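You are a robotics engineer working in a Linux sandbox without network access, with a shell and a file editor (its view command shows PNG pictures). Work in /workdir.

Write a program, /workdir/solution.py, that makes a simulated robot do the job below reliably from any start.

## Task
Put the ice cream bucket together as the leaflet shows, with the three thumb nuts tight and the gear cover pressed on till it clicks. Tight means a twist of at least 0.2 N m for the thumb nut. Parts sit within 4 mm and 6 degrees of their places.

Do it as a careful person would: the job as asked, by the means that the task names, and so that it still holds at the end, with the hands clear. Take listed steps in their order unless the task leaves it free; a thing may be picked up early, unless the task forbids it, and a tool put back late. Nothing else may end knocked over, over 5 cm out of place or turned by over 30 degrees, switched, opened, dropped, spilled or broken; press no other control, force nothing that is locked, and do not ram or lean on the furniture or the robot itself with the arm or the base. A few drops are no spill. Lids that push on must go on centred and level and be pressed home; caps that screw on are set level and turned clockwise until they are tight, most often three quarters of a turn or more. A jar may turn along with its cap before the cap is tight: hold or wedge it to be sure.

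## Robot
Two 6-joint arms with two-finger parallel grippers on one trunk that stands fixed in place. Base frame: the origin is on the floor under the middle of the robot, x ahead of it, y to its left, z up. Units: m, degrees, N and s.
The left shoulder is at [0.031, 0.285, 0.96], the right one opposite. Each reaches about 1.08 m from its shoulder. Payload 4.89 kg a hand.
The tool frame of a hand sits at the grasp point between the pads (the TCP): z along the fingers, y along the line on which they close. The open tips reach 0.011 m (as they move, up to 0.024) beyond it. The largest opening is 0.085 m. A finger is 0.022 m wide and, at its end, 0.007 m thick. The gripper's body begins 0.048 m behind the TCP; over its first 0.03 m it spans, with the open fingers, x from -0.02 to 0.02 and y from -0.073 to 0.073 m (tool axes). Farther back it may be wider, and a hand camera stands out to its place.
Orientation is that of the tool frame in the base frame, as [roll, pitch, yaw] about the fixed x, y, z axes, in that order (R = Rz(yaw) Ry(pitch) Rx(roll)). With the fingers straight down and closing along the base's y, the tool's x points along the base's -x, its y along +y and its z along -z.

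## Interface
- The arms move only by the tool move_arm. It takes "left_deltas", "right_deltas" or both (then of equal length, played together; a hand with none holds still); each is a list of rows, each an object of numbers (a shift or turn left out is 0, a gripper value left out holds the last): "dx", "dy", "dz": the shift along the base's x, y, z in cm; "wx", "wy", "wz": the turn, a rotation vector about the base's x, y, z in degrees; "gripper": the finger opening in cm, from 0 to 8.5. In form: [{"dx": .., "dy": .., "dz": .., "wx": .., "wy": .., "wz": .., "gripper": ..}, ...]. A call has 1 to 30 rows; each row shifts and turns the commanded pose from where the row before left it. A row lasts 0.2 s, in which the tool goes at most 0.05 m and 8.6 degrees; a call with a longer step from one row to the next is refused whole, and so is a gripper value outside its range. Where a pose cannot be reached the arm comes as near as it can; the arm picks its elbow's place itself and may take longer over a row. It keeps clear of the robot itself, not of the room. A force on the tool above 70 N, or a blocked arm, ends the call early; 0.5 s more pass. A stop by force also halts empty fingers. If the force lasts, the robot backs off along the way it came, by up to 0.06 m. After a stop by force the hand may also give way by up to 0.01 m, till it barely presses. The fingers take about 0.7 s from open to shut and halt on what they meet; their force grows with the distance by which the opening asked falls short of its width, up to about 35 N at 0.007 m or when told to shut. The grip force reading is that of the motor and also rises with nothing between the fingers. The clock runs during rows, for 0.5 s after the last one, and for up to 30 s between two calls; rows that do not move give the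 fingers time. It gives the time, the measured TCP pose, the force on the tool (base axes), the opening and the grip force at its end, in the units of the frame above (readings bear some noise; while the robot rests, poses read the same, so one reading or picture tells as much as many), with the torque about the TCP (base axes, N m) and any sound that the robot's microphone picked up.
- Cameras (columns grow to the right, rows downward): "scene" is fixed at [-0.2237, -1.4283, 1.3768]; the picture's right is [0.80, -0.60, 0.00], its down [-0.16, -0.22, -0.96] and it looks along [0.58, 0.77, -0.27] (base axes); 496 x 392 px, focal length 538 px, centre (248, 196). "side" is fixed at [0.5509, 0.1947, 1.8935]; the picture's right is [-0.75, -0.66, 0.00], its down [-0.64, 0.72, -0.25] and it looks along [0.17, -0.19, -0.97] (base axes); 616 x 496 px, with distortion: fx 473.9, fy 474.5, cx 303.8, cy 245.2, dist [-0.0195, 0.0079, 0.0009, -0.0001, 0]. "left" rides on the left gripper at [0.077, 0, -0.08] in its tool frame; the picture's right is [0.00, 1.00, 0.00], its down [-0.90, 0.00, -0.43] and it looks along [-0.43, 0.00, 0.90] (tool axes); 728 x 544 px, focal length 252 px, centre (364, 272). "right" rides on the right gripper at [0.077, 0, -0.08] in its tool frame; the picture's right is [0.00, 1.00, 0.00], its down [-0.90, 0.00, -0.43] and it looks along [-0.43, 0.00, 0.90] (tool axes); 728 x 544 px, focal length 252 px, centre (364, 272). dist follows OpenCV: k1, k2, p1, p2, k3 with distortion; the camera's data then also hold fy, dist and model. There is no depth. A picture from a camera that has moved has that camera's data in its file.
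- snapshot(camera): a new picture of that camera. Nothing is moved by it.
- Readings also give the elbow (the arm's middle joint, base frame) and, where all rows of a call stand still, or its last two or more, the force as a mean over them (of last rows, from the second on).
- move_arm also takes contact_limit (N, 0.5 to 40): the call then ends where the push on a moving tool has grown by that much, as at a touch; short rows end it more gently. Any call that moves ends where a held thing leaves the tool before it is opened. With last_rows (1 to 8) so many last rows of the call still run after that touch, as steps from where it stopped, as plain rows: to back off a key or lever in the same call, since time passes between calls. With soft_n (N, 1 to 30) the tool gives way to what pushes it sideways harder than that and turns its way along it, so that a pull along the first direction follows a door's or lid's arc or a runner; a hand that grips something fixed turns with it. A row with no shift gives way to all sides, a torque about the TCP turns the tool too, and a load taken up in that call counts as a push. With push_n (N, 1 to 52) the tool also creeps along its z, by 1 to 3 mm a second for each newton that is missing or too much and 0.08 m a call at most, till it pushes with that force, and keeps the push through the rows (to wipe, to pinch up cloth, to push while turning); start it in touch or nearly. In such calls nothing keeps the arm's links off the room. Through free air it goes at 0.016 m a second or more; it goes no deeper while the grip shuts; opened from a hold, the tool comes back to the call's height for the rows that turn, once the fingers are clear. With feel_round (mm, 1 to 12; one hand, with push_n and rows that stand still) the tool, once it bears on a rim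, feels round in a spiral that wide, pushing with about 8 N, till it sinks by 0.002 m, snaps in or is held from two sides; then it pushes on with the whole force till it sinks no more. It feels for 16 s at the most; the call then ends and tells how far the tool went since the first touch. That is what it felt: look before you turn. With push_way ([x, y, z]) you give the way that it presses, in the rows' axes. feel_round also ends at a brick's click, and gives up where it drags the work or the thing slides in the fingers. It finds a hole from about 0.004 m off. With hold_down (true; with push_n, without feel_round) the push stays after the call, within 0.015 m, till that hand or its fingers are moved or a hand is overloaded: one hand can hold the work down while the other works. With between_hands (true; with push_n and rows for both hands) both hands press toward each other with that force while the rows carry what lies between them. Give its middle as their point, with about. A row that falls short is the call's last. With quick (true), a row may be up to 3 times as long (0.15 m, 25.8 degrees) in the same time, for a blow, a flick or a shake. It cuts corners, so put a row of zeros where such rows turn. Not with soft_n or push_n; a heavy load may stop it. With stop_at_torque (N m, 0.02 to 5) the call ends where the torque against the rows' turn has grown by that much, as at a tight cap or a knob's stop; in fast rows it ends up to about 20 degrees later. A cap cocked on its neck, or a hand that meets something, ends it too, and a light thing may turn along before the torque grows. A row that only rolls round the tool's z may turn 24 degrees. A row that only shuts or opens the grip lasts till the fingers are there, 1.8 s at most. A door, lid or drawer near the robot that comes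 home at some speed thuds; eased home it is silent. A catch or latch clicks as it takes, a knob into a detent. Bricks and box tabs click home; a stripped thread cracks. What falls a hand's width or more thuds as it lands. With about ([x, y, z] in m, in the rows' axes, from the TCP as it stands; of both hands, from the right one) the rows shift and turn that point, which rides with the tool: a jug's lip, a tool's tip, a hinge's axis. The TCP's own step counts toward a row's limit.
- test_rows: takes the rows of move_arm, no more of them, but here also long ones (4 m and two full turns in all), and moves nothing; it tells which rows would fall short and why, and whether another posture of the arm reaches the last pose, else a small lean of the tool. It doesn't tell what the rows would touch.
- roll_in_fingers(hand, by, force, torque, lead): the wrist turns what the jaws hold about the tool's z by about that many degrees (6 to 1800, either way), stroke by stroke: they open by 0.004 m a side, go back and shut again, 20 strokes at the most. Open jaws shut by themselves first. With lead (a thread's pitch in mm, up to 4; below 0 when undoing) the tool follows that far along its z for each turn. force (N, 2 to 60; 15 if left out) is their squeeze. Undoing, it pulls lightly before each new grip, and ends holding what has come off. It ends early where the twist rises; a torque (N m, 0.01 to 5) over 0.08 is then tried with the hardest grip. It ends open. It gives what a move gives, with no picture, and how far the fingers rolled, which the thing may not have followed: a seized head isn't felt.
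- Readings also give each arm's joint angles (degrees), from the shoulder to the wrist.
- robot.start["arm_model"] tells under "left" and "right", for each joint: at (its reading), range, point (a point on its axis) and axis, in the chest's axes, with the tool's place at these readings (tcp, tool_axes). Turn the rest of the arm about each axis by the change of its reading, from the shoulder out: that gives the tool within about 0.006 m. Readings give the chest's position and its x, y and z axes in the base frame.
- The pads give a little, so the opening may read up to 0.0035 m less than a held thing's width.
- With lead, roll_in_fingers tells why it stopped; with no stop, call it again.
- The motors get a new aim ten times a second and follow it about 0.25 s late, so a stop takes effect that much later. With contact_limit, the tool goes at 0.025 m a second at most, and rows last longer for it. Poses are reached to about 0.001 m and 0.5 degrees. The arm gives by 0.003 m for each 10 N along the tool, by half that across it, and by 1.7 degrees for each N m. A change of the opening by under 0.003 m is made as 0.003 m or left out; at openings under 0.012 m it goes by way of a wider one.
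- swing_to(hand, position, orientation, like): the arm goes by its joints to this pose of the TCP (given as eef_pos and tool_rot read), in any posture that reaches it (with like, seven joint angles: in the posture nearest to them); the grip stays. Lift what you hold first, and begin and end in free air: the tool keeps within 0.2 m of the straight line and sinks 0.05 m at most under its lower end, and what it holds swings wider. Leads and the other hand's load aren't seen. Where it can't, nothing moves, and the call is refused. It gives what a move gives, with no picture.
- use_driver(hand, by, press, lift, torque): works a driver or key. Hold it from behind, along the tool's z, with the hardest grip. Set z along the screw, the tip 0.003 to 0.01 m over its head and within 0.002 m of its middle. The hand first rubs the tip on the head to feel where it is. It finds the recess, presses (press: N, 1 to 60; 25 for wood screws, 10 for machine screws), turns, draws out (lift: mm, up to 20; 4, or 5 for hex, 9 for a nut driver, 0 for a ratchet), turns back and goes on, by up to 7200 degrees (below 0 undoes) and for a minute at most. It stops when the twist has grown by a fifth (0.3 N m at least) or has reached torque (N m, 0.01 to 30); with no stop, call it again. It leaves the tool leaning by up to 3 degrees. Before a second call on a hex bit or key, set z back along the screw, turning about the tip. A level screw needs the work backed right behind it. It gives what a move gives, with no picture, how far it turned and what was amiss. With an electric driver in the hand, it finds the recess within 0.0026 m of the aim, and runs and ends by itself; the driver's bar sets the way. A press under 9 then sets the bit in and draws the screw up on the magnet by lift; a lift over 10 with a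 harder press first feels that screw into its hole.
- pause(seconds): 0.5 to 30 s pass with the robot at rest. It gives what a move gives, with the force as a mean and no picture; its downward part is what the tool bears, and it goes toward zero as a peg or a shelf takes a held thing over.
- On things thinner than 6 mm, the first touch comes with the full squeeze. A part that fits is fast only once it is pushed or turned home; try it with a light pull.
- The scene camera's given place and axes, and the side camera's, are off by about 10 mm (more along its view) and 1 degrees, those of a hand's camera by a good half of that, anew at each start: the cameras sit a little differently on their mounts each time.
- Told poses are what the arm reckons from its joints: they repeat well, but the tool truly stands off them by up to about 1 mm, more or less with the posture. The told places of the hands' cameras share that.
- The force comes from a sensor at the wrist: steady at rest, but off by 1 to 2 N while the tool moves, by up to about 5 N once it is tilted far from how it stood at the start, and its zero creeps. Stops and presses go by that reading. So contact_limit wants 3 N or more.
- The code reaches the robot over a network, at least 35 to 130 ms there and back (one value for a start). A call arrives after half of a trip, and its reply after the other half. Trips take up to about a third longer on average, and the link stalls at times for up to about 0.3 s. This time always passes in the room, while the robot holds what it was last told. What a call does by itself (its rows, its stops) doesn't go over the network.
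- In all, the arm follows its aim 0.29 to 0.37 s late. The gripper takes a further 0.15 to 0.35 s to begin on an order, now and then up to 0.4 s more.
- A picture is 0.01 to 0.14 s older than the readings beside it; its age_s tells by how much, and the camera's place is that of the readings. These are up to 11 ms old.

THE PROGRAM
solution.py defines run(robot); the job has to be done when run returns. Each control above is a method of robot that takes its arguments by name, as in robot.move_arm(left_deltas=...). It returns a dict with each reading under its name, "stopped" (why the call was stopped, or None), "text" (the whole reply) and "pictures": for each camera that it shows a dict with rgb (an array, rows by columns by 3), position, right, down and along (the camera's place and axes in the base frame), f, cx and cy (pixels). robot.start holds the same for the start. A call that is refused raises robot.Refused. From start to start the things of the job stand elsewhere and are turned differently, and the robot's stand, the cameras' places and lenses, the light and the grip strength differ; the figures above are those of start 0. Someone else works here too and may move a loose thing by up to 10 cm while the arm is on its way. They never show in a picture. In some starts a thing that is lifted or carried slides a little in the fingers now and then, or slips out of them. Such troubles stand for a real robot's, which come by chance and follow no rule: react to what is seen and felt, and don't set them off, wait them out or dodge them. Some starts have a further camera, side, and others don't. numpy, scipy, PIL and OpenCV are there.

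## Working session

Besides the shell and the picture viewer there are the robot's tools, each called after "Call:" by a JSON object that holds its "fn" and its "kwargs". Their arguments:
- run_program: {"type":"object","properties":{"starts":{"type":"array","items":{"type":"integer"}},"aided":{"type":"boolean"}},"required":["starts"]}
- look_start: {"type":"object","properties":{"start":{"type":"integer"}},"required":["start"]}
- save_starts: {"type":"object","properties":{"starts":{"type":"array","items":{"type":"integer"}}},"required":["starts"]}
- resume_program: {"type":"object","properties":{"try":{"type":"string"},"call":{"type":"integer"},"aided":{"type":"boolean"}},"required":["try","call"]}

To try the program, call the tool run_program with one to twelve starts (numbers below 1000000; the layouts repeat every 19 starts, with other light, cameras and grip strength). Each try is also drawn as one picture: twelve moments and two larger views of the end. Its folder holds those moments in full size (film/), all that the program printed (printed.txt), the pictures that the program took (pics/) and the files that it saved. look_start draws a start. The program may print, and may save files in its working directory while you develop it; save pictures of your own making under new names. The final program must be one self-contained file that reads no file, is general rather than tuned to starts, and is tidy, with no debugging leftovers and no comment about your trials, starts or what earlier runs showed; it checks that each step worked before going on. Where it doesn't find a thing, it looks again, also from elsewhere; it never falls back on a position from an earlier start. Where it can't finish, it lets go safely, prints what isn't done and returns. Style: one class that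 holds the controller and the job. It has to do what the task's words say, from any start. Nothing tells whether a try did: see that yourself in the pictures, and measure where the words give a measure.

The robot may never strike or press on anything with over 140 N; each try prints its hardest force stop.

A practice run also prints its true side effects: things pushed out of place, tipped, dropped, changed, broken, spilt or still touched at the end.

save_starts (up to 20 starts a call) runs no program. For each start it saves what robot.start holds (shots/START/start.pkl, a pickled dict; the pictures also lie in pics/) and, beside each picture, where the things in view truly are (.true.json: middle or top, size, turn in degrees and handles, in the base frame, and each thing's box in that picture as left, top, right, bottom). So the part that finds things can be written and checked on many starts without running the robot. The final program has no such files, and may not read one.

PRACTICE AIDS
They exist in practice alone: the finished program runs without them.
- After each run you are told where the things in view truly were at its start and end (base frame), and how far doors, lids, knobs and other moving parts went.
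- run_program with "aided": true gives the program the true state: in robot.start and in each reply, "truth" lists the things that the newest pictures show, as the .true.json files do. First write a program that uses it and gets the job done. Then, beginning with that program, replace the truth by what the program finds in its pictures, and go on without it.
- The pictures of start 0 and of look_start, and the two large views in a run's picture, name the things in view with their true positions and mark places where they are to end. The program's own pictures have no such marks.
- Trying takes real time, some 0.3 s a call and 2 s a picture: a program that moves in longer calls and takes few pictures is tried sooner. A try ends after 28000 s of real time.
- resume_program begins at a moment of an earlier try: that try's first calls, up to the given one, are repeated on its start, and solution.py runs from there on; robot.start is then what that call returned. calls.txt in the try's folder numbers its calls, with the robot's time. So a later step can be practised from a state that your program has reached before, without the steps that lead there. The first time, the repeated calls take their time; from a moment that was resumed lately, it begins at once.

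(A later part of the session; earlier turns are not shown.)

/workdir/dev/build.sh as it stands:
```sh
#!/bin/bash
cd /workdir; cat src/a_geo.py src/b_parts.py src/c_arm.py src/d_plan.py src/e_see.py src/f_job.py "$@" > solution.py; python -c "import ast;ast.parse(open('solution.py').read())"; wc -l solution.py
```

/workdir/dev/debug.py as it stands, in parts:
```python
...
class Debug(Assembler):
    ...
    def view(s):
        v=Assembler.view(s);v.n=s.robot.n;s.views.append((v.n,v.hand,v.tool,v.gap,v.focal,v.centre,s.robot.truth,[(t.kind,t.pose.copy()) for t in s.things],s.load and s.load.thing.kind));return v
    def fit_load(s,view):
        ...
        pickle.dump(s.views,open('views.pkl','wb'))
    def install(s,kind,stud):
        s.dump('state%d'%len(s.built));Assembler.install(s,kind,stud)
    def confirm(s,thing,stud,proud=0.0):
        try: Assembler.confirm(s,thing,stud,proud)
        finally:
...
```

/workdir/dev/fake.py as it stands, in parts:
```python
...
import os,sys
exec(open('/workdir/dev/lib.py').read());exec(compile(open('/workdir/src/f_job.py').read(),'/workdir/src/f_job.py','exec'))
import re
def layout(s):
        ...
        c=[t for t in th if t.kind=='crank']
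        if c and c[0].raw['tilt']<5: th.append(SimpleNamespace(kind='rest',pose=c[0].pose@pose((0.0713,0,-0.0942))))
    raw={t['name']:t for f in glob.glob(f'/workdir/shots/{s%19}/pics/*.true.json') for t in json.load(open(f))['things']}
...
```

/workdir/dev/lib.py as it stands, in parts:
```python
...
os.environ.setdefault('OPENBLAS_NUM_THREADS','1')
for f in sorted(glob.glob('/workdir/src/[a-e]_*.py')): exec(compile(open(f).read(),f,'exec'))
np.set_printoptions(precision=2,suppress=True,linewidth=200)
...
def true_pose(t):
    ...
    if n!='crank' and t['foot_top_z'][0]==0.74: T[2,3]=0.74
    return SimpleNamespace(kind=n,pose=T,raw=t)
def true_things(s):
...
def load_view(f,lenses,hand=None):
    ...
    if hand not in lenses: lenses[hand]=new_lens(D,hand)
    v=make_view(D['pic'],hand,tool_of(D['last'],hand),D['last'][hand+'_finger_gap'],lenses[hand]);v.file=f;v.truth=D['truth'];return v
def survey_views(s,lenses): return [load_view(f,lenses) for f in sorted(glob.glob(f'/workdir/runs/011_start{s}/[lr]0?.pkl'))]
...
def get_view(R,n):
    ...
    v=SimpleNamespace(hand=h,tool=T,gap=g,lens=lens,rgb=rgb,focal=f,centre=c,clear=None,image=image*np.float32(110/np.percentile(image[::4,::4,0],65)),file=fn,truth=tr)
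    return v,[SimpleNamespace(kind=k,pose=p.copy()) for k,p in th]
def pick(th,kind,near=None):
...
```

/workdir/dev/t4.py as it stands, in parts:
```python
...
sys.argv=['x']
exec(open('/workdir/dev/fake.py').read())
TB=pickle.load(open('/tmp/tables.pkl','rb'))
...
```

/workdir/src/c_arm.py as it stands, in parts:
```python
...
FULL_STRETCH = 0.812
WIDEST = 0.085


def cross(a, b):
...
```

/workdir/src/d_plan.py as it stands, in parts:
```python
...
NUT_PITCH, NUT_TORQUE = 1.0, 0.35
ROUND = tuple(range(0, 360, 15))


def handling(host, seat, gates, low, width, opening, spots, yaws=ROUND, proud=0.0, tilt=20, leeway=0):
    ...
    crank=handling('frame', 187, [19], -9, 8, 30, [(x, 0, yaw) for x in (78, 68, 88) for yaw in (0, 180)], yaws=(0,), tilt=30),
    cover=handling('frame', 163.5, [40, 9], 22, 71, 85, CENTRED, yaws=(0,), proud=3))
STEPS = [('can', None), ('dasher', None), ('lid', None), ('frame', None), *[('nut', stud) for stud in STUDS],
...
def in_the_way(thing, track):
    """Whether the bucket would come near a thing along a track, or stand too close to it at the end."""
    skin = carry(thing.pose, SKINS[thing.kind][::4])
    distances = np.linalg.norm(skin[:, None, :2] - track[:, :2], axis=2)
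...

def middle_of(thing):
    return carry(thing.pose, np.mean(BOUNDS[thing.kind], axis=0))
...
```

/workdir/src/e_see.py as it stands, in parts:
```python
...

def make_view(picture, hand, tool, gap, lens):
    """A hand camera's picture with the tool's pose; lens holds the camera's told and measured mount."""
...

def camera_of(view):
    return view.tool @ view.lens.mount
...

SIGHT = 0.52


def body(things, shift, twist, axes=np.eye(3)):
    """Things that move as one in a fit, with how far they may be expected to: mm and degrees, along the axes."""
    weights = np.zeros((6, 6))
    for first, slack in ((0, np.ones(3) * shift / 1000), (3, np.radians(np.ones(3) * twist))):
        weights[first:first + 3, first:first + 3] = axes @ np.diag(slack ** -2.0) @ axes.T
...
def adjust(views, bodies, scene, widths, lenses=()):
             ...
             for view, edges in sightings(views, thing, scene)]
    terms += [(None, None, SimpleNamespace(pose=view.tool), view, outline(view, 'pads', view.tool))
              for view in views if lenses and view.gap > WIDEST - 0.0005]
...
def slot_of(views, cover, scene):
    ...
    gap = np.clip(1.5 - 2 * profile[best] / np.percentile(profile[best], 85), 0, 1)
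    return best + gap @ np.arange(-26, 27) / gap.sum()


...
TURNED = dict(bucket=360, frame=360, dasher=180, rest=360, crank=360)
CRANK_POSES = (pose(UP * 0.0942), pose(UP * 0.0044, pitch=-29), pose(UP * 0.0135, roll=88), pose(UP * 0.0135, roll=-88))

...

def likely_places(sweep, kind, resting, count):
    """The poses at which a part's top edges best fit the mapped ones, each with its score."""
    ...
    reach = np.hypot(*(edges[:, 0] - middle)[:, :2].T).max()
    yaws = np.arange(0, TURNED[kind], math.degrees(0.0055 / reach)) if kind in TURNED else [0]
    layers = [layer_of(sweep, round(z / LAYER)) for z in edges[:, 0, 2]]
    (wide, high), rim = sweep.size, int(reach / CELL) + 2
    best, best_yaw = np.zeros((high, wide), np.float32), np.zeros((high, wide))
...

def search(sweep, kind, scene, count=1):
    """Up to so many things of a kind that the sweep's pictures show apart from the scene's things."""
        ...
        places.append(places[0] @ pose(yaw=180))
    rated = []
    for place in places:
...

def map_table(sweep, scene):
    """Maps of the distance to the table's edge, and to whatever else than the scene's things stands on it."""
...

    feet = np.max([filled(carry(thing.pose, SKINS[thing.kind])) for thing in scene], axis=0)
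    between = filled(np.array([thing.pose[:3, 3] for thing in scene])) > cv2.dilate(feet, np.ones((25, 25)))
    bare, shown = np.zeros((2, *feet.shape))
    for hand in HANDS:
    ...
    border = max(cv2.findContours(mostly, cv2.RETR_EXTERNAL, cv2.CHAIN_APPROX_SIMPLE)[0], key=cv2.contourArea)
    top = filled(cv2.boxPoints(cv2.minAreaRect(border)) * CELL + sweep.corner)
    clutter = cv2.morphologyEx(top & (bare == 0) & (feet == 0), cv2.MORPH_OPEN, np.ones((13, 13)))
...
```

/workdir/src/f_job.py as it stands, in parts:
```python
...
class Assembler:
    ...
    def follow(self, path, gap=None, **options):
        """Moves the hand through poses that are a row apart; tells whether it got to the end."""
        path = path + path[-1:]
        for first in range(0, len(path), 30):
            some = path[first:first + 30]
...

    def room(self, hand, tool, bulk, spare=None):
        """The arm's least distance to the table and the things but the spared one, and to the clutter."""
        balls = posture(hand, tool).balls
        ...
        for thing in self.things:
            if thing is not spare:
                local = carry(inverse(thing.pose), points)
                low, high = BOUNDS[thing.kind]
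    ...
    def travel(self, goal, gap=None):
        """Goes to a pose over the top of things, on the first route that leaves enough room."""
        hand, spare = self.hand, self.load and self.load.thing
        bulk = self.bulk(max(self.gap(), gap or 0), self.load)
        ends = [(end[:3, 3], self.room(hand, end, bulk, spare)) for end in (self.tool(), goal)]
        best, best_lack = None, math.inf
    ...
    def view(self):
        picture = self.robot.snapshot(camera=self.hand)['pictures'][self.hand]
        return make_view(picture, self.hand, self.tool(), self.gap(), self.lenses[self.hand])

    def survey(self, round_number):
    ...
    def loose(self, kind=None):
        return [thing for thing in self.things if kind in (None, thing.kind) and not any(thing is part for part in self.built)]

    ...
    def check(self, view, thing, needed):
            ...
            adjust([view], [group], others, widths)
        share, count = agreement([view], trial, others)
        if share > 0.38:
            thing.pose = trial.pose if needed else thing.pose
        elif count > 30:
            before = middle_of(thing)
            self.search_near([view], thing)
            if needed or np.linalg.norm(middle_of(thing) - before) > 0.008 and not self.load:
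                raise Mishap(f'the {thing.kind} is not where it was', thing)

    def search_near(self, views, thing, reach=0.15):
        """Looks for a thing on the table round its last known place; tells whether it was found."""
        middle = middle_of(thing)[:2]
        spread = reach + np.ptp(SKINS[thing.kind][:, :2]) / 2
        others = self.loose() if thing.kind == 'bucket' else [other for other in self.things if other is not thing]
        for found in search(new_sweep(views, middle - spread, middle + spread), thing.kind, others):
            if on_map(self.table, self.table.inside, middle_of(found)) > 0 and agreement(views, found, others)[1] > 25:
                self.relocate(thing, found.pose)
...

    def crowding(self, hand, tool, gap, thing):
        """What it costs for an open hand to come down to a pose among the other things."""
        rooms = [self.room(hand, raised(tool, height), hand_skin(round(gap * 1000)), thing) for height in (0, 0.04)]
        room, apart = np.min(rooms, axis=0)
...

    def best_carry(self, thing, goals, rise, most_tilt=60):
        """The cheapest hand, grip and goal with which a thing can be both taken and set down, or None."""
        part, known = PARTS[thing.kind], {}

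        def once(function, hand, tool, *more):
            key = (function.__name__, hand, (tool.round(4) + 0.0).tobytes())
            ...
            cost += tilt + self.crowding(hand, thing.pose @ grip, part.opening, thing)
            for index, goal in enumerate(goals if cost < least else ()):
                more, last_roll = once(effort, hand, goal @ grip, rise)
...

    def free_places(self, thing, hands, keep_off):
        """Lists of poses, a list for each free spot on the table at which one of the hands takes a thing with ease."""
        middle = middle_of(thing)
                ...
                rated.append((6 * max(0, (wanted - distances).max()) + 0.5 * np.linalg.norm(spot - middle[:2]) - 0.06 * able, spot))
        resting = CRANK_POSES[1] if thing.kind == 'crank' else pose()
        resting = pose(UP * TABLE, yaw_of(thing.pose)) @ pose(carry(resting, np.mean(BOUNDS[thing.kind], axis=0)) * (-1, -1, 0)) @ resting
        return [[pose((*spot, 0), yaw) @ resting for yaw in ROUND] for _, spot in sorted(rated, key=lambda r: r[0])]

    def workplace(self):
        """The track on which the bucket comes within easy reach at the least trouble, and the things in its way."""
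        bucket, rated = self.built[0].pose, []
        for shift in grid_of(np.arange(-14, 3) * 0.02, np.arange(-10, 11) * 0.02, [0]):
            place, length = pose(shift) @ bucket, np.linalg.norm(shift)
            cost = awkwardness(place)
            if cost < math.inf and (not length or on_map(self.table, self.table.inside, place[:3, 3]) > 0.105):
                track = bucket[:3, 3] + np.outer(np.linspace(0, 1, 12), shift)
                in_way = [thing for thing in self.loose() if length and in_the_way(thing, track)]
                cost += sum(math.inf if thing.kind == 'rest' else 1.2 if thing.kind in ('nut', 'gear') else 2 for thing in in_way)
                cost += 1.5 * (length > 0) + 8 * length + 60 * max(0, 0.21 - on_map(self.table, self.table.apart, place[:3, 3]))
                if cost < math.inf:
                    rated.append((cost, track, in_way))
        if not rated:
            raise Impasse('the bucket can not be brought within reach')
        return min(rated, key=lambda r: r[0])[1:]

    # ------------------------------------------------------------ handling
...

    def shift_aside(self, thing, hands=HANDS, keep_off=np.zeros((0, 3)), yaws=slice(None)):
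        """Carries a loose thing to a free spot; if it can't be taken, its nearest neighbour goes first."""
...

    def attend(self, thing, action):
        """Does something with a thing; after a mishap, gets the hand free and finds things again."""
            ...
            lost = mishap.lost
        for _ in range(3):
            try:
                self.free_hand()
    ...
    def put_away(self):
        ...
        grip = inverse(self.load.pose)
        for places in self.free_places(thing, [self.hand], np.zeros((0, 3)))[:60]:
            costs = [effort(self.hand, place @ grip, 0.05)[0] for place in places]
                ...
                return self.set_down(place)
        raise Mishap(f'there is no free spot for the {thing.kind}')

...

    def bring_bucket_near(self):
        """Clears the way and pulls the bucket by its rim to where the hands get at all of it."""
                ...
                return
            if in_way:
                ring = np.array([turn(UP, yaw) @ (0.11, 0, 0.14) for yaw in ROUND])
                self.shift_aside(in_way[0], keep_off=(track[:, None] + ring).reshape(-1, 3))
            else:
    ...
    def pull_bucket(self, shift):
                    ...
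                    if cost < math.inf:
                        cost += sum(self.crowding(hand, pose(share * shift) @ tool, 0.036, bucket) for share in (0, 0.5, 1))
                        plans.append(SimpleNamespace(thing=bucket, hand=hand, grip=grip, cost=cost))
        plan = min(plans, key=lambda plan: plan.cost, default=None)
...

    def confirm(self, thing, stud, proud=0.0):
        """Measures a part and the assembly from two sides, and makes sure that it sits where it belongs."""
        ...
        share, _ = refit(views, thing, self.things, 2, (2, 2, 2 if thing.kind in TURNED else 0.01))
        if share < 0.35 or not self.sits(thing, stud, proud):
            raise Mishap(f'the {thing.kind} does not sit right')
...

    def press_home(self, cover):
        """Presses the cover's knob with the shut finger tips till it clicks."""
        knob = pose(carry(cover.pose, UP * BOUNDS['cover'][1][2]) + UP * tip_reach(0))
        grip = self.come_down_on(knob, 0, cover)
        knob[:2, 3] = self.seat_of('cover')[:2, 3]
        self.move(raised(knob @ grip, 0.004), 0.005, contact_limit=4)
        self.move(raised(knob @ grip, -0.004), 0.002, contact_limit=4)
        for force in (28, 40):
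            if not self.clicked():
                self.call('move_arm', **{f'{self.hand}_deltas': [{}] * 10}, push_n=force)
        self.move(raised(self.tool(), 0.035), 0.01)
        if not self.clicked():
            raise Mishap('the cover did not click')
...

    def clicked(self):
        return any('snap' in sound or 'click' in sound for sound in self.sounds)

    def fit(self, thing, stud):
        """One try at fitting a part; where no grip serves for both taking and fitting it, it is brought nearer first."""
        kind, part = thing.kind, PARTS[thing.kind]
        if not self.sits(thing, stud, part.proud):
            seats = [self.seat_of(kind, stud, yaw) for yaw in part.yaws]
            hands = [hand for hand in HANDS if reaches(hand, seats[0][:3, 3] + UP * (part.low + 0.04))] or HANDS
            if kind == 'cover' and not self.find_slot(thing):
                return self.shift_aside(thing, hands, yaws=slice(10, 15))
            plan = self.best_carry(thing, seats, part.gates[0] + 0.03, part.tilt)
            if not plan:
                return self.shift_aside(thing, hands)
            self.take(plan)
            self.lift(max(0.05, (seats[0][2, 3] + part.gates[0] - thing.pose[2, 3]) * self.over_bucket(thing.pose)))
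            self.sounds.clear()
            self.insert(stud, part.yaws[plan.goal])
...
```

View /workdir/pics/m.png

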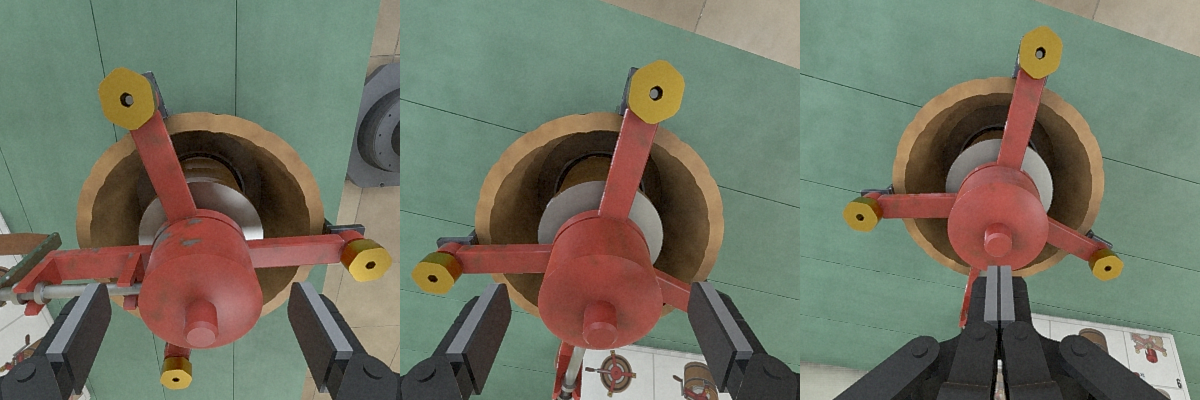

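```bash
cd /workdir && python - <<'E'
def sub(f,a,b,n=1):
    s=open(f).read();assert s.count(a)>=1,(f,a);open(f,'w').write(s.replace(a,b))
def between(f,a,b,new):
    s=open(f).read();i=s.index(a);j=s.index(b,i);open(f,'w').write(s[:i]+new+s[j:])
E_,F,D='src/e_see.py','src/f_job.py','src/d_plan.py'
between(E_,"def make_view(","def camera_of",'''def make_view(picture, hand, gap, lens):
    """A hand camera's picture with the tool's pose; lens holds the camera's told and measured mount."""
    rgb = np.asarray(picture['rgb'], np.uint8)
    image = cv2.GaussianBlur(rgb.astype(np.float32) @ MIX.T, (0, 0), 0.6)
    return SimpleNamespace(hand=hand, tool=told_camera(picture) @ inverse(lens.told), gap=gap, lens=lens, rgb=rgb,
                           focal=picture['f'], centre=np.array([picture['cx'], picture['cy']]) - 0.5, clear=None,
                           image=image * np.float32(110 / np.percentile(image[::4, ::4, 0], 65)))


''')
sub('dev/lib.py',"make_view(D['pic'],hand,tool_of(D['last'],hand),","make_view(D['pic'],hand,")
sub(F,"""        picture = self.robot.snapshot(camera=self.hand)['pictures'][self.hand]
        return make_view(picture, self.hand, self.tool(), self.gap(), self.lenses[self.hand])
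""","""        picture = self.robot.snapshot(camera=self.hand)['pictures'][self.hand]
        return make_view(picture, self.hand, self.gap(), self.lenses[self.hand])
""")
sub(F,"path = path + path[-1:]\n","path = path + path[-1:] * SETTLING_ROWS\n")
sub('src/c_arm.py',"WIDEST = 0.085\n","WIDEST = 0.085\nSETTLING_ROWS = 4\n")
# yaw of the bucket
sub(E_,"""def likely_places(sweep, kind, resting, count):""","""def likely_places(sweep, kind, resting, count, about_yaw):""")
sub(E_,"""if kind in TURNED else [0]
""","""if kind in TURNED else [0]
    yaws = [yaw for yaw in yaws if about_yaw is None or abs(wrap(yaw - about_yaw)) < 45]
""")
between(E_,"def search(sweep","    rated = []",'''def search(sweep, kind, scene, count=1, about_yaw=None):
    """Up to so many things of a kind that the sweep's pictures show apart from the scene's things."""
    restings, tries = (CRANK_POSES, 10) if kind == 'crank' else ([pose()], count + 3)
    places = [found for resting in restings for found in likely_places(sweep, kind, resting, tries, about_yaw)]
    places = [place for _, place in sorted(places, key=lambda found: -found[0])[:tries]]
    if about_yaw is None:
        places += [places[0] @ pose(yaw=yaw) for yaw in LOOKALIKE_YAWS.get(kind, ())]
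''')
sub(E_,"CRANK_POSES = (","LOOKALIKE_YAWS = dict(bucket=(105, -105, 150, -150), rest=(180,))\nCRANK_POSES = (")
sub(F,"""        for found in search(new_sweep(views, middle - spread, middle + spread), thing.kind, others):
""","""        about_yaw = yaw_of(thing.pose) if thing.kind == 'bucket' else None
        for found in search(new_sweep(views, middle - spread, middle + spread), thing.kind, others, 1, about_yaw):
""")
between(F,"        share, count = agreement([view], trial, others)","    def search_near",'''        share, count = agreement([view], trial, others)
        if share < 0.5 and count > 30:
            twist = (2, 2, 3) if thing.kind == 'crank' else (0.1, 0.1, 3 if thing.kind in TURNED else 0.01)
            found = hunt([view], thing, self.things, (5, 5, 1), twist, np.eye(3), middle_of(thing))
            trial.pose, share = max((trial.pose, share), found, key=lambda rated: rated[1])
        if share > 0.38:
            thing.pose = trial.pose if needed else thing.pose
        elif count > 30:
            before = middle_of(thing)
            found = self.search_near([view], thing)
            moved = np.linalg.norm(middle_of(thing) - before) > 0.008
            if moved and not self.load or needed and not found and share < 0.28:
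                raise Mishap(f'the {thing.kind} is not where it was', thing)

''')
# one pass over all goals
between(F,"    def best_carry","        def once",'''    def best_carry(self, thing, goals, rise, most_tilt=60):
        """The cheapest hand, grip and goal (of those given, with their costs) to take and set down a thing, or None."""
        part, known = PARTS[thing.kind], {}

''')
between(F,"            for index, goal in enumerate(goals if","        return best\n",'''            for extra, goal in goals:
                if cost + extra + 12 >= least:
                    break
                more, last_roll = once(effort, hand, goal @ grip, rise)
                total = cost + extra + more + 0.04 * abs(last_roll - roll)
                if total < least:
                    total += once(self.crowding, hand, goal @ grip, part.release, thing)
                if total < least:
                    best, least = SimpleNamespace(thing=thing, hand=hand, grip=grip, goal=goal, cost=total), total
''')
sub(F,'''    def free_places(self, thing, hands, keep_off):
        """Lists of poses, a list for each free spot on the table at which one of the hands takes a thing with ease."""''','''    def free_places(self, thing, hands, keep_off=NOWHERE, yaws=ROUND):
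        """Poses on free spots of the table at which one of the hands takes a thing with ease, with their costs."""''')
sub(F,"""        return [[pose((*spot, 0), yaw) @ resting for yaw in ROUND] for _, spot in sorted(rated, key=lambda r: r[0])]""",
"""        rated.sort(key=lambda r: r[0])
        return [(80 * cost, pose((*spot, 0), yaw) @ resting) for cost, spot in rated[:8] + rated[8:60:4] for yaw in yaws]""")
sub(D,"ROUND = tuple(range(0, 360, 15))\n","ROUND = tuple(range(0, 360, 15))\nNOWHERE = np.zeros((0, 3))\n")
between(F,"    def shift_aside","    def attend",'''    def shift_aside(self, thing, hands=HANDS, keep_off=NOWHERE, yaws=ROUND):
        """Carries a loose thing to a free spot; if it can't be taken, moves the neighbour that hinders the hand."""
        plan = self.best_carry(thing, self.free_places(thing, hands, keep_off, yaws), 0.05)
        if plan:
            return self.attend(thing, lambda: (self.take(plan), self.lift(), self.set_down(plan.goal)))
        neighbours = [other for other in self.loose() + self.built[:1] if other is not thing and other.kind != 'rest']
        neighbours.sort(key=lambda other: distance_to(SOLIDS[other.kind], carry(inverse(other.pose), [middle_of(thing)]))[0])
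        around = middle_of(thing) + [turn(UP, yaw) @ (0.06, 0, 0.1) for yaw in ROUND]
        for other in neighbours[:3]:
            if other.kind == 'bucket' and self.bring_bucket_near(thing):
                return
            plan = other.kind != 'bucket' and self.best_carry(other, self.free_places(other, HANDS, np.r_[keep_off, around]), 0.05)
            if plan:
                return self.attend(other, lambda: (self.take(plan), self.lift(), self.set_down(plan.goal)))
        raise Impasse(f'the {thing.kind} is out of reach')

''')
between(F,"        for places in self.free_places(thing, [self.hand], np.zeros((0, 3)))[:60]:","        raise Mishap(f'there is no free spot",'''        rated = [(cost + effort(self.hand, place @ grip, 0.05)[0], place) for cost, place in self.free_places(thing, [self.hand])]
        for cost, place in sorted(rated, key=lambda r: r[0]):
            if cost < math.inf and self.crowding(self.hand, place @ grip, PARTS[thing.kind].release, thing) < 40:
                return self.set_down(place)
''')
sub(F,'''    def workplace(self):
        """The track on which the bucket comes within easy reach at the least trouble, and the things in its way."""''','''    def workplace(self, shunned):
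        """The track on which the bucket comes within easy reach at the least trouble, and the things in its way."""''')
sub(F,"""            cost = awkwardness(place)
""","""            cost = awkwardness(place)
            if shunned and np.linalg.norm((middle_of(shunned) - place[:3, 3])[:2]) < 0.17:
                continue
""")
sub(F,"in_way = [thing for thing in self.loose() if length and in_the_way(thing, track)]","in_way = [thing for thing in self.loose() if length and in_the_way(thing, track)]")
sub(F,"math.inf if thing.kind == 'rest' else","math.inf if thing.kind == 'rest' or thing is shunned else")
sub(F,"""grid_of(np.arange(-14, 3) * 0.02""","""grid_of(np.arange(-14, 5) * 0.02""")
between(F,"    def bring_bucket_near","            if in_way:",'''    def bring_bucket_near(self, shunned=None):
        """Clears the way and pulls the bucket to where the hands get at all of it; tells whether that was needed."""
        bucket = self.built[0]
        for count in range(12):
            track, in_way = self.workplace(shunned)
            if np.allclose(track[0], track[-1]):
                return count > 0
''')
sub(F,"""                        cost += sum(self.crowding(hand, pose(share * shift) @ tool, 0.036, bucket) for share in (0, 0.5, 1))
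""","""                        cost += self.crowding(hand, tool, 0.036, self.built[:1])
                        cost += sum(self.crowding(hand, pose(share * shift) @ tool, 0.036, self.built) for share in (0.5, 1))
""")
# spared things as a list
sub(F,'''    def room(self, hand, tool, bulk, spare=None):
        """The arm's least distance to the table and the things but the spared one, and to the clutter."""''','''    def room(self, hand, tool, bulk, spared=()):
        """The arm's least distance to the table and the things but the spared ones, and to the clutter."""''')
sub(F,"            if thing is not spare:\n","            if thing not in spared:\n")
sub(F,"hand, spare = self.hand, self.load and self.load.thing","hand, spared = self.hand, [self.load.thing] if self.load else []")
sub(F,"bulk, spare)","bulk, spared)")
sub(F,"def crowding(self, hand, tool, gap, thing):","def crowding(self, hand, tool, gap, *spared):")
sub(F,"hand_skin(round(gap * 1000)), thing) for height","hand_skin(round(gap * 1000)), spared) for height")
sub(F,"0.036, self.built[:1])","0.036, bucket)");sub(F,"0.036, self.built) for","0.036, *self.built) for")
sub(F,"not any(thing is part for part in self.built)]","thing not in self.built]")
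sub(E_,"SIGHT = 0.52\n",'''SIGHT = 0.52


class Thing:
    def __init__(self, kind, place):
        self.kind, self.pose = kind, place
''')
import re
for f in (E_,F):
    s=open(f).read();s=re.sub(r"SimpleNamespace\(kind=([a-z.]+), pose=",r"Thing(\1, ",s);s=s.replace("SimpleNamespace(pose=view.tool)","Thing('pads', view.tool)");open(f,'w').write(s)
for f in ('dev/lib.py','dev/fake.py'):
    s=open(f).read();s=s.replace("return SimpleNamespace(kind=n,pose=T,raw=t)","r=Thing(n,T);r.raw=t;return r").replace("SimpleNamespace(kind=k,pose=p.copy())","Thing(k,p.copy())").replace("SimpleNamespace(kind='rest',pose=","Thing('rest',");open(f,'w').write(s)
# cover by its knob
sub(D,"[40, 9], 22, 71, 85, CENTRED, yaws=(0,), proud=3))","[40, 9], 48, 18, 40, CENTRED, yaws=(0,), proud=3, tilt=0))")
between(F,"    def press_home","    def clicked",'''    def press_home(self, cover):
        """Presses the held cover down till it clicks; the finger tips come to bear on its top."""
        for force in (28, 40):
            if not self.clicked():
                self.call('move_arm', **{f'{self.hand}_deltas': [{}] * 12}, push_n=force)
        if not self.clicked():
            raise Mishap('the cover did not click')
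        cover.pose[2, 3] = self.seat_of('cover')[2, 3]
        self.load = None
        self.move(raised(self.tool(), 0.004), 0.002, gap=PARTS['cover'].release)

''')
between(F,"    def fit(self, thing, stud):","    def install",'''    def fit(self, thing, stud):
        """One try at fitting a part; where no grip serves for both taking and fitting it, it is brought nearer first."""
        kind, part = thing.kind, PARTS[thing.kind]
        if not self.sits(thing, stud, part.proud) or kind == 'cover' and not self.clicked():
            seats = [(0, self.seat_of(kind, stud, yaw)) for yaw in part.yaws]
            seat = seats[0][1]
            hands = [hand for hand in HANDS if reaches(hand, seat[:3, 3] + UP * (part.low + 0.04))] or HANDS
            if kind == 'cover' and not self.over_bucket(thing.pose) and not self.find_slot(thing):
                return self.shift_aside(thing, hands, yaws=ROUND[10:15])
            plan = self.best_carry(thing, seats, part.gates[0] + 0.03, part.tilt)
            if not plan:
                return self.shift_aside(thing, hands)
            self.take(plan)
            self.lift(max(0.05, (seat[2, 3] + part.gates[0] - thing.pose[2, 3]) * self.over_bucket(thing.pose)))
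            self.sounds.clear()
            self.insert(stud, yaw_of(plan.goal) - yaw_of(seat))
            if kind == 'cover':
                self.press_home(thing)
            if kind != 'nut':
                self.let_go()
        if kind == 'nut':
            self.tighten(thing, stud)
        self.confirm(thing, stud)
        self.built.append(thing)

''')
sub(F,"        for _ in range(3):\n            if 'torque' in","        for _ in range(5):\n            if 'torque' in")
sub(F,"""    def confirm(self, thing, stud, proud=0.0):""","""    def confirm(self, thing, stud):""")
sub(F,"not self.sits(thing, stud, proud):","not self.sits(thing, stud, 0):")
sub('dev/debug.py',"def confirm(s,thing,stud,proud=0.0):","def confirm(s,thing,stud):");sub('dev/debug.py',"Assembler.confirm(s,thing,stud,proud)","Assembler.confirm(s,thing,stud)")
sub('dev/debug.py',"v=Assembler.view(s);","v=Assembler.view(s);s.log('view',s.robot.n,'settled',1000*(v.tool-s.tool())[:3,3]);")
E
(python dev/fake.py 20 22 23 24 25 > /tmp/d1.txt 2>&1 & python dev/fake.py 26 27 28 29 33 > /tmp/d2.txt 2>&1; wait); cat /tmp/d1.txt /tmp/d2.txt | cut -c1-330;  dev/build.sh dev/debug.py
```

```text
20 10s rows 1714 nut:l0/22 >(0.63 0.25) bucket:r0/30 pull(-0.10 0.04)->(0.69 -0.02) can:r30/70 >(0.87 -0.15) can:r0/36 dasher:r0/33 lid:r0/29 frame:l0/33 nut:l0/33 nut:l0/30 nut:l0/32 gear:l0/36 crank:r0/31 (5 views) cover:r0/38
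22 7s rows 1676 bucket:r0/38 pull(-0.06 0.02)->(0.72 -0.08) can:r30/63 >(0.92 -0.25) can:r0/36 dasher:r30/72 >(0.90 -0.22) dasher:r0/34 lid:r0/30 frame:l0/37 nut:l0/35 nut:l0/27 nut:r0/35 gear:l0/39 crank:r29/38 (4 views) cover:r0/28
23 11s rows 1976 nut:l0/25 >(0.68 0.18) nut:l0/28 >(0.68 0.33) nut:l10/42 >(0.73 0.18) bucket:r0/32 pull(-0.12 -0.08)->(0.73 -0.05) can:r50/100 >(0.70 -0.50) can:r0/32 dasher:r0/38 lid:r0/29 frame:l0/33 nut:l0/34 nut:r0/37 nut:l0/30 gear:l0/38 crank:r0/31 (5 views) cover:r0/33
24 7s rows 1626 bucket:r0/34 pull(-0.04 0.06)->(0.74 -0.04) can:r40/80 >(0.93 -0.25) can:r0/38 dasher:r0/35 lid:r0/31 frame:l0/33 nut:r0/45 nut:l0/38 nut:l0/27 gear:l0/39 crank:r0/31 (5 views) cover:r0/28
25 8s rows 1801 nut:l0/25 >(0.68 0.13) nut:l0/23 >(0.68 0.23) bucket:r0/30 pull(-0.10 0.08)->(0.75 -0.06) can:r0/38 dasher:r0/33 lid:r10/41 frame:l0/35 nut:r0/38 nut:l0/33 nut:l0/30 gear:l0/40 crank:r0/31 (5 views) cover:r0/36
26 11s rows 1723 nut:l0/22 >(0.73 0.18) bucket:r0/40 pull(-0.14 0.02)->(0.69 -0.03) can:r0/36 dasher:r0/30 lid:r40/82 >(0.95 -0.35) lid:r0/31 frame:l0/32 nut:l0/32 nut:l0/29 nut:l0/35 gear:l0/36 crank:r29/32 (5 views) cover:r0/32
27 11s rows 1023 gear:l0/16 >(0.68 0.35) gear:l0/16 >(0.68 0.35) gear:l0/16 >(0.68 0.35) gear:l0/16 >(0.68 0.35) gear:l0/16 >(0.68 0.35) gear:l0/16 >(0.68 0.35) gear:l0/16 >(0.68 0.35) gear:l0/16 >(0.68 0.35) gear:l0/16 >(0.68 0.35) gear:l0/16 >(0.68 0.35) gear:l0/16 >(0.68 0.35) gear:l0/16 >(0.68 0.35) [the bucket could not be 
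28 9s rows 1771 crank:r29/52 >(0.63 -0.65) nut:l0/21 >(0.73 0.15) bucket:r0/33 pull(-0.12 -0.04)->(0.73 -0.07) can:r20/66 dasher:r0/30 lid:r10/40 frame:l0/33 nut:l0/35 nut:l0/34 nut:r0/35 gear:l0/38 crank:r29/34 (5 views) cover:r0/32
29 8s rows 1733 crank:r19/53 >(0.61 -0.63) nut:l0/29 >(0.63 0.15) bucket:r10/48 pull(-0.14 0.00)->(0.70 -0.01) can:r0/38 dasher:r0/31 lid:r0/28 frame:l0/36 nut:l0/33 nut:l0/27 nut:l0/35 gear:l0/36 crank:r29/32 (5 views) cover:r0/35
33 9s rows 1540 can:r10/54 dasher:r0/30 lid:r0/40 frame:l0/38 nut:l20/69 >(0.90 0.10) nut:l0/41 nut:l0/28 nut:r0/38 gear:l0/37 crank:r0/41 (5 views) cover:r0/30
1649 solution.py
```

```bash
cd /workdir && cat > dev/t4.py <<'E'
import sys
sys.argv=['x']
exec(open('/workdir/dev/fake.py').read())
TB=pickle.load(open('/tmp/tables.pkl','rb'))
D=Dry(27,TB[27]);tr,iw=D.workplace(None);print(tr[0],tr[-1],[(t.kind,middle_of(t)) for t in iw]);print([(t.kind,middle_of(t)) for t in D.things])
E
python dev/t4.py; grep -n "def workplace" -A22 src/f_job.py
```

```text
[ 0.86 -0.06  0.74] [ 0.74 -0.06  0.74] [('crank', array([ 0.66, -0.2 ,  0.77])), ('nut', array([0.68, 0.04, 0.75]))]
[('crank', array([ 0.66, -0.2 ,  0.77])), ('lid', array([ 0.83, -0.52,  0.75])), ('rest', array([ 0.7 , -0.36,  0.79])), ('can', array([ 1.1 , -0.24,  0.8 ])), ('gear', array([0.66, 0.35, 0.75])), ('dasher', array([ 0.93, -0.28,  0.82])), ('cover', array([ 0.8 , -0.37,  0.77])), ('frame', array([0.84, 0.25, 0.76])), ('bucket', array([ 0.86, -0.05,  0.83])), ('nut', array([0.68, 0.04, 0.75])), ('nut', array([0.72, 0.43, 0.75])), ('nut', array([0.72, 0.48, 0.75]))]
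398:    def workplace(self, shunned):
399-        """The track on which the bucket comes within easy reach at the least trouble, and the things in its way."""
400-        bucket, rated = self.built[0].pose, []
401-        for shift in grid_of(np.arange(-14, 5) * 0.02, np.arange(-10, 11) * 0.02, [0]):
402-            place, length = pose(shift) @ bucket, np.linalg.norm(shift)
403-            cost = awkwardness(place)
404-            if shunned and np.linalg.norm((middle_of(shunned) - place[:3, 3])[:2]) < 0.17:
405-                continue
406-            if cost < math.inf and (not length or on_map(self.table, self.table.inside, place[:3, 3]) > 0.105):
407-                track = bucket[:3, 3] + np.outer(np.linspace(0, 1, 12), shift)
408-                in_way = [thing for thing in self.loose() if length and in_the_way(thing, track)]
409-                cost += sum(math.inf if thing.kind == 'rest' or thing is shunned else 1.2 if thing.kind in ('nut', 'gear') else 2 for thing in in_way)
410-                cost += 1.5 * (length > 0) + 8 * length + 60 * max(0, 0.21 - on_map(self.table, self.table.apart, place[:3, 3]))
411-                if cost < math.inf:
412-                    rated.append((cost, track, in_way))
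413-        if not rated:
414-            raise Impasse('the bucket can not be brought within reach')
415-        return min(rated, key=lambda r: r[0])[1:]
416-
417-    # ------------------------------------------------------------ handling
418-
419-    def take(self, plan):
420-        """Closes the hand on a thing, looking at it again and again on the way down."""
```

```bash
cd /workdir && cat > dev/ed.py <<'E'
def sub(f,a,b):
    s=open(f).read();assert s.count(a)>=1,(f,a);open(f,'w').write(s.replace(a,b))
def between(f,a,b,new):
    s=open(f).read();i=s.index(a);j=s.index(b,i);open(f,'w').write(s[:i]+new+s[j:])
A_,B_,C_,D,E_,F=['/workdir/src/'+n+'.py' for n in 'a_geo b_parts c_arm d_plan e_see f_job'.split()]
E
python - <<'E'
exec(open('/workdir/dev/ed.py').read())
between(F,"        middle = middle_of(thing)\n        radius","    def workplace",'''        resting = CRANK_POSES[1] if thing.kind == 'crank' else pose()
        resting = pose(carry(resting, np.mean(BOUNDS[thing.kind], axis=0)) * (-1, -1, 0)) @ resting
        resting = pose(UP * TABLE, yaw_of(thing.pose)) @ resting
        taken = np.concatenate([carry(other.pose, SKINS[other.kind]) for other in self.things if other is not thing] + [keep_off])
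        from_any, from_tall = (distance_map(self.table, points) for points in (taken, taken[taken[:, 2] > TABLE + 0.07]))
        spots = grid_of(*[np.arange(low, high, 0.025) for low, high in zip(*WORK_AREA)], [0])
        able = np.array([sum(reaches(hand, spot + UP * (TABLE + PARTS[thing.kind].low + 0.1)) for hand in hands) for spot in spots])
        spots, able, costs = spots[able > 0], able[able > 0], []
        for yaw in yaws:
            feet = spots[:, None] + carry(pose(yaw=yaw) @ resting, SKINS[thing.kind][::1 + len(SKINS[thing.kind]) // 100])
            near, tall, edge, clutter = (on_map(self.table, values, feet).min(1)
                                         for values in (from_any, from_tall, self.table.inside, self.table.apart))
            cost = 500 * np.max([0.045 - near, 0.075 - tall, 0.05 - edge, 0 * near], axis=0) - 5 * able
            cost += 40 * np.linalg.norm((spots - middle_of(thing))[:, :2], axis=1) + 10
            costs.append(np.where((near > 0.015) & (edge > 0.025) & (clutter > 0.09), cost, math.inf))
        order = np.argsort(np.min(costs, axis=0))
        places = [(cost[index], pose(spots[index], yaw) @ resting)
                  for index in np.r_[order[:8], order[8:60:4]] for yaw, cost in zip(yaws, costs) if cost[index] < math.inf]
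        return sorted(places, key=lambda place: place[0])

''')
sub(F,"turn(UP, yaw) @ (0.11, 0, 0.14) for yaw in ROUND","turn(UP, yaw) @ (0.135, 0, 0.05) for yaw in range(0, 360, 3)")
sub(F,"(0.06, 0, 0.1) for yaw in ROUND]","(0.06, 0, 0.1) for yaw in range(0, 360, 5)]")
open(D,'a').write('''

def distance_map(table, points):
    """How far each cell of the table's map is from the nearest of the points."""
    free = np.ones(table.inside.shape, np.uint8)
    columns, rows = np.clip(np.round((points[:, :2] - table.corner) / CELL), 0, np.array(free.shape[::-1]) - 1).astype(int).T
    free[rows, columns] = 0
    free = cv2.morphologyEx(free, cv2.MORPH_OPEN, np.ones((7, 7)))
    return CELL * cv2.distanceTransform(free, cv2.DIST_L2, 5)
''')
E
sed -i 's/^    free = cv2.morphologyEx(free, cv2.MORPH_OPEN, np.ones((7, 7)))$/    cv2.floodFill(free, None, (0, 0), 2)/; s/return CELL \* cv2.distanceTransform(free, cv2.DIST_L2, 5)/return CELL * cv2.distanceTransform(free \/\/ 2, cv2.DIST_L2, 5)/' src/d_plan.py; tail -12 src/d_plan.py
```

```text
def on_map(table, values, points):
    return read_at(values, (np.asarray(points)[..., :2] - table.corner) / CELL)


def distance_map(table, points):
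    """How far each cell of the table's map is from the nearest of the points."""
    free = np.ones(table.inside.shape, np.uint8)
    columns, rows = np.clip(np.round((points[:, :2] - table.corner) / CELL), 0, np.array(free.shape[::-1]) - 1).astype(int).T
    free[rows, columns] = 0
    cv2.floodFill(free, None, (0, 0), 2)
    return CELL * cv2.distanceTransform(free // 2, cv2.DIST_L2, 5)
```

```bash
cd /workdir && python - <<'E'
exec(open('/workdir/dev/ed.py').read())
s=open(D).read();s=s[:s.index("\n\ndef on_map(")];open(D,'w').write(s)
sub(D,"NOWHERE = np.zeros((0, 3))\n","")
between(E_,"def map_table(","    bare, shown",'''def footprints(area, clouds):
    """A map that has 1 within the hull of each cloud of points, seen from above."""
    covered = np.zeros(area.size[::-1], np.uint8)
    for points in clouds:
        if len(points):
            cv2.fillConvexPoly(covered, cv2.convexHull(np.round((points[:, :2] - area.corner) / CELL).astype(np.int32)), 1)
    return covered


def distances_from(covered):
    return CELL * cv2.distanceTransform(1 - covered, cv2.DIST_L2, 5)


def on_map(area, values, points):
    return read_at(values, (np.asarray(points)[..., :2] - area.corner) / CELL)


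def map_table(sweep, scene):
    """Maps of the distance to the table's edge, and to whatever else than the scene's things stands on it."""
    feet = footprints(sweep, [skin_now(thing) for thing in scene])
    between = footprints(sweep, [np.array([thing.pose[:3, 3] for thing in scene])]) > cv2.dilate(feet, np.ones((25, 25)))
''')
s=open(E_).read();i=s.index("    top = filled(")
open(E_,'w').write(s[:i]+'''    top = footprints(sweep, [cv2.boxPoints(cv2.minAreaRect(border)) * CELL + sweep.corner])
    clutter = cv2.morphologyEx(top & (bare == 0) & (feet == 0), cv2.MORPH_OPEN, np.ones((13, 13)))
    return SimpleNamespace(corner=sweep.corner, size=sweep.size, inside=distances_from(1 - top), apart=distances_from(clutter))
''')
sub(D,"def middle_of(thing):","def skin_now(thing):\n    return carry(thing.pose, SKINS[thing.kind])\n\n\ndef middle_of(thing):")
sub(D,"carry(thing.pose, SKINS[thing.kind][::4])","skin_now(thing)[::4]")
sub(F,"carry(thing.pose, SKINS[thing.kind])","skin_now(thing)")
between(F,"        taken = np.concatenate([carry(other","        spots = grid_of",'''        taken = [skin_now(other) for other in self.things if other is not thing] + list(keep_off)
        from_any, from_tall = (distances_from(footprints(self.table, [points[points[:, 2] > height] for points in taken]))
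                               for height in (0, TABLE + 0.07))
''')
sub(F,"keep_off=NOWHERE","keep_off=()")
sub(F,"turn(UP, yaw) @ (0.135, 0, 0.05) for yaw in range(0, 360, 3)","turn(UP, yaw) @ (0.135, 0, 0) for yaw in ROUND")
sub(F,"keep_off=(track[:, None] + ring).reshape(-1, 3))","keep_off=[(track[:, None] + ring).reshape(-1, 3)])")
sub(F,"(0.06, 0, 0.1) for yaw in range(0, 360, 5)]","(0.06, 0, 0.1) for yaw in ROUND]")
sub(F,"np.r_[keep_off, around]","[*keep_off, around]")
E
rm /tmp/tables.pkl; python dev/fake.py; (python dev/fake.py 20 22 23 24 25 > /tmp/d1.txt 2>&1 & python dev/fake.py 26 27 28 29 33 > /tmp/d2.txt 2>&1; wait); cat /tmp/d1.txt /tmp/d2.txt | cut -c1-330;  dev/build.sh dev/debug.py
```

```text
20 11s rows 1714 nut:l0/32 >(0.65 0.25) bucket:r0/30 pull(-0.10 0.04)->(0.69 -0.02) can:r30/80 >(0.87 -0.15) can:r0/36 dasher:r0/33 lid:r0/29 frame:l0/33 nut:l0/33 nut:l0/31 nut:l0/32 gear:l0/36 crank:r0/31 (5 views) cover:r0/38
22 8s rows 1675 bucket:r0/38 pull(-0.06 0.02)->(0.72 -0.08) can:r30/73 >(0.92 -0.25) can:r0/36 dasher:r30/81 >(0.90 -0.20) dasher:r0/34 lid:r0/30 frame:l0/37 nut:l0/35 nut:l0/27 nut:r0/35 gear:l0/39 crank:r29/38 (4 views) cover:r0/28
23 12s rows 1984 nut:l0/35 >(0.70 0.18) nut:l0/36 >(0.68 0.23) nut:l10/50 >(0.68 0.13) bucket:r0/32 pull(-0.12 -0.08)->(0.73 -0.05) can:r50/114 >(0.72 -0.55) can:r0/33 dasher:r0/38 lid:r0/29 frame:l0/33 nut:l0/37 nut:r0/39 nut:l0/31 gear:l0/38 crank:r0/31 (5 views) cover:r0/33
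24 7s rows 1629 bucket:r0/34 pull(-0.04 0.06)->(0.74 -0.04) can:r40/93 >(0.90 -0.20) can:r0/37 dasher:r0/35 lid:r0/31 frame:l0/33 nut:r0/45 nut:l0/38 nut:l0/27 gear:l0/39 crank:r0/31 (5 views) cover:r0/28
25 9s rows 1800 nut:l0/35 >(0.68 0.13) nut:l0/34 >(0.68 0.23) bucket:r0/30 pull(-0.10 0.08)->(0.75 -0.06) can:r0/38 dasher:r0/33 lid:r10/41 frame:l0/35 nut:r0/38 nut:l0/33 nut:l0/30 gear:l0/40 crank:r0/31 (5 views) cover:r0/36
26 11s rows 1717 nut:l0/34 >(0.73 0.15) bucket:r0/40 pull(-0.14 0.02)->(0.69 -0.03) can:r0/36 dasher:r0/30 lid:r40/92 >(0.95 -0.35) lid:r0/31 frame:l0/32 nut:l0/34 nut:l0/30 nut:l0/35 gear:l0/36 crank:r29/32 (5 views) cover:r0/32
27 12s rows 1877 crank:r29/48 >(0.64 -0.22) nut:l0/31 >(0.68 0.13) bucket:r0/45 pull(-0.12 0.00)->(0.74 -0.06) can:r40/104 >(0.92 -0.43) can:r0/36 dasher:r0/40 lid:r0/29 frame:l0/31 nut:r0/35 nut:l0/33 nut:l0/29 gear:l0/38 crank:r29/44 (5 views) cover:r0/31
28 14s rows 1774 crank:r29/51 >(0.73 0.11) nut:r0/38 >(0.65 -0.25) bucket:r0/33 pull(-0.12 -0.04)->(0.73 -0.07) can:r20/66 dasher:r0/30 lid:r10/40 frame:l0/33 nut:l0/39 nut:r0/28 nut:r0/35 gear:l0/38 crank:r19/66 (5 views) cover:r0/32
29 9s rows 1723 crank:r19/59 >(0.68 -0.52) nut:l0/37 >(0.63 0.15) bucket:r10/48 pull(-0.14 0.00)->(0.70 -0.01) can:r0/38 dasher:r0/31 lid:r0/28 frame:l0/36 nut:l0/33 nut:l0/27 nut:l0/35 gear:l0/36 crank:r29/33 (5 views) cover:r0/35
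33 9s rows 1540 can:r10/54 dasher:r0/30 lid:r0/40 frame:l0/38 nut:l20/79 >(0.90 0.10) nut:l0/41 nut:l0/28 nut:r0/38 gear:l0/37 crank:r0/41 (5 views) cover:r0/30
1663 solution.py
```

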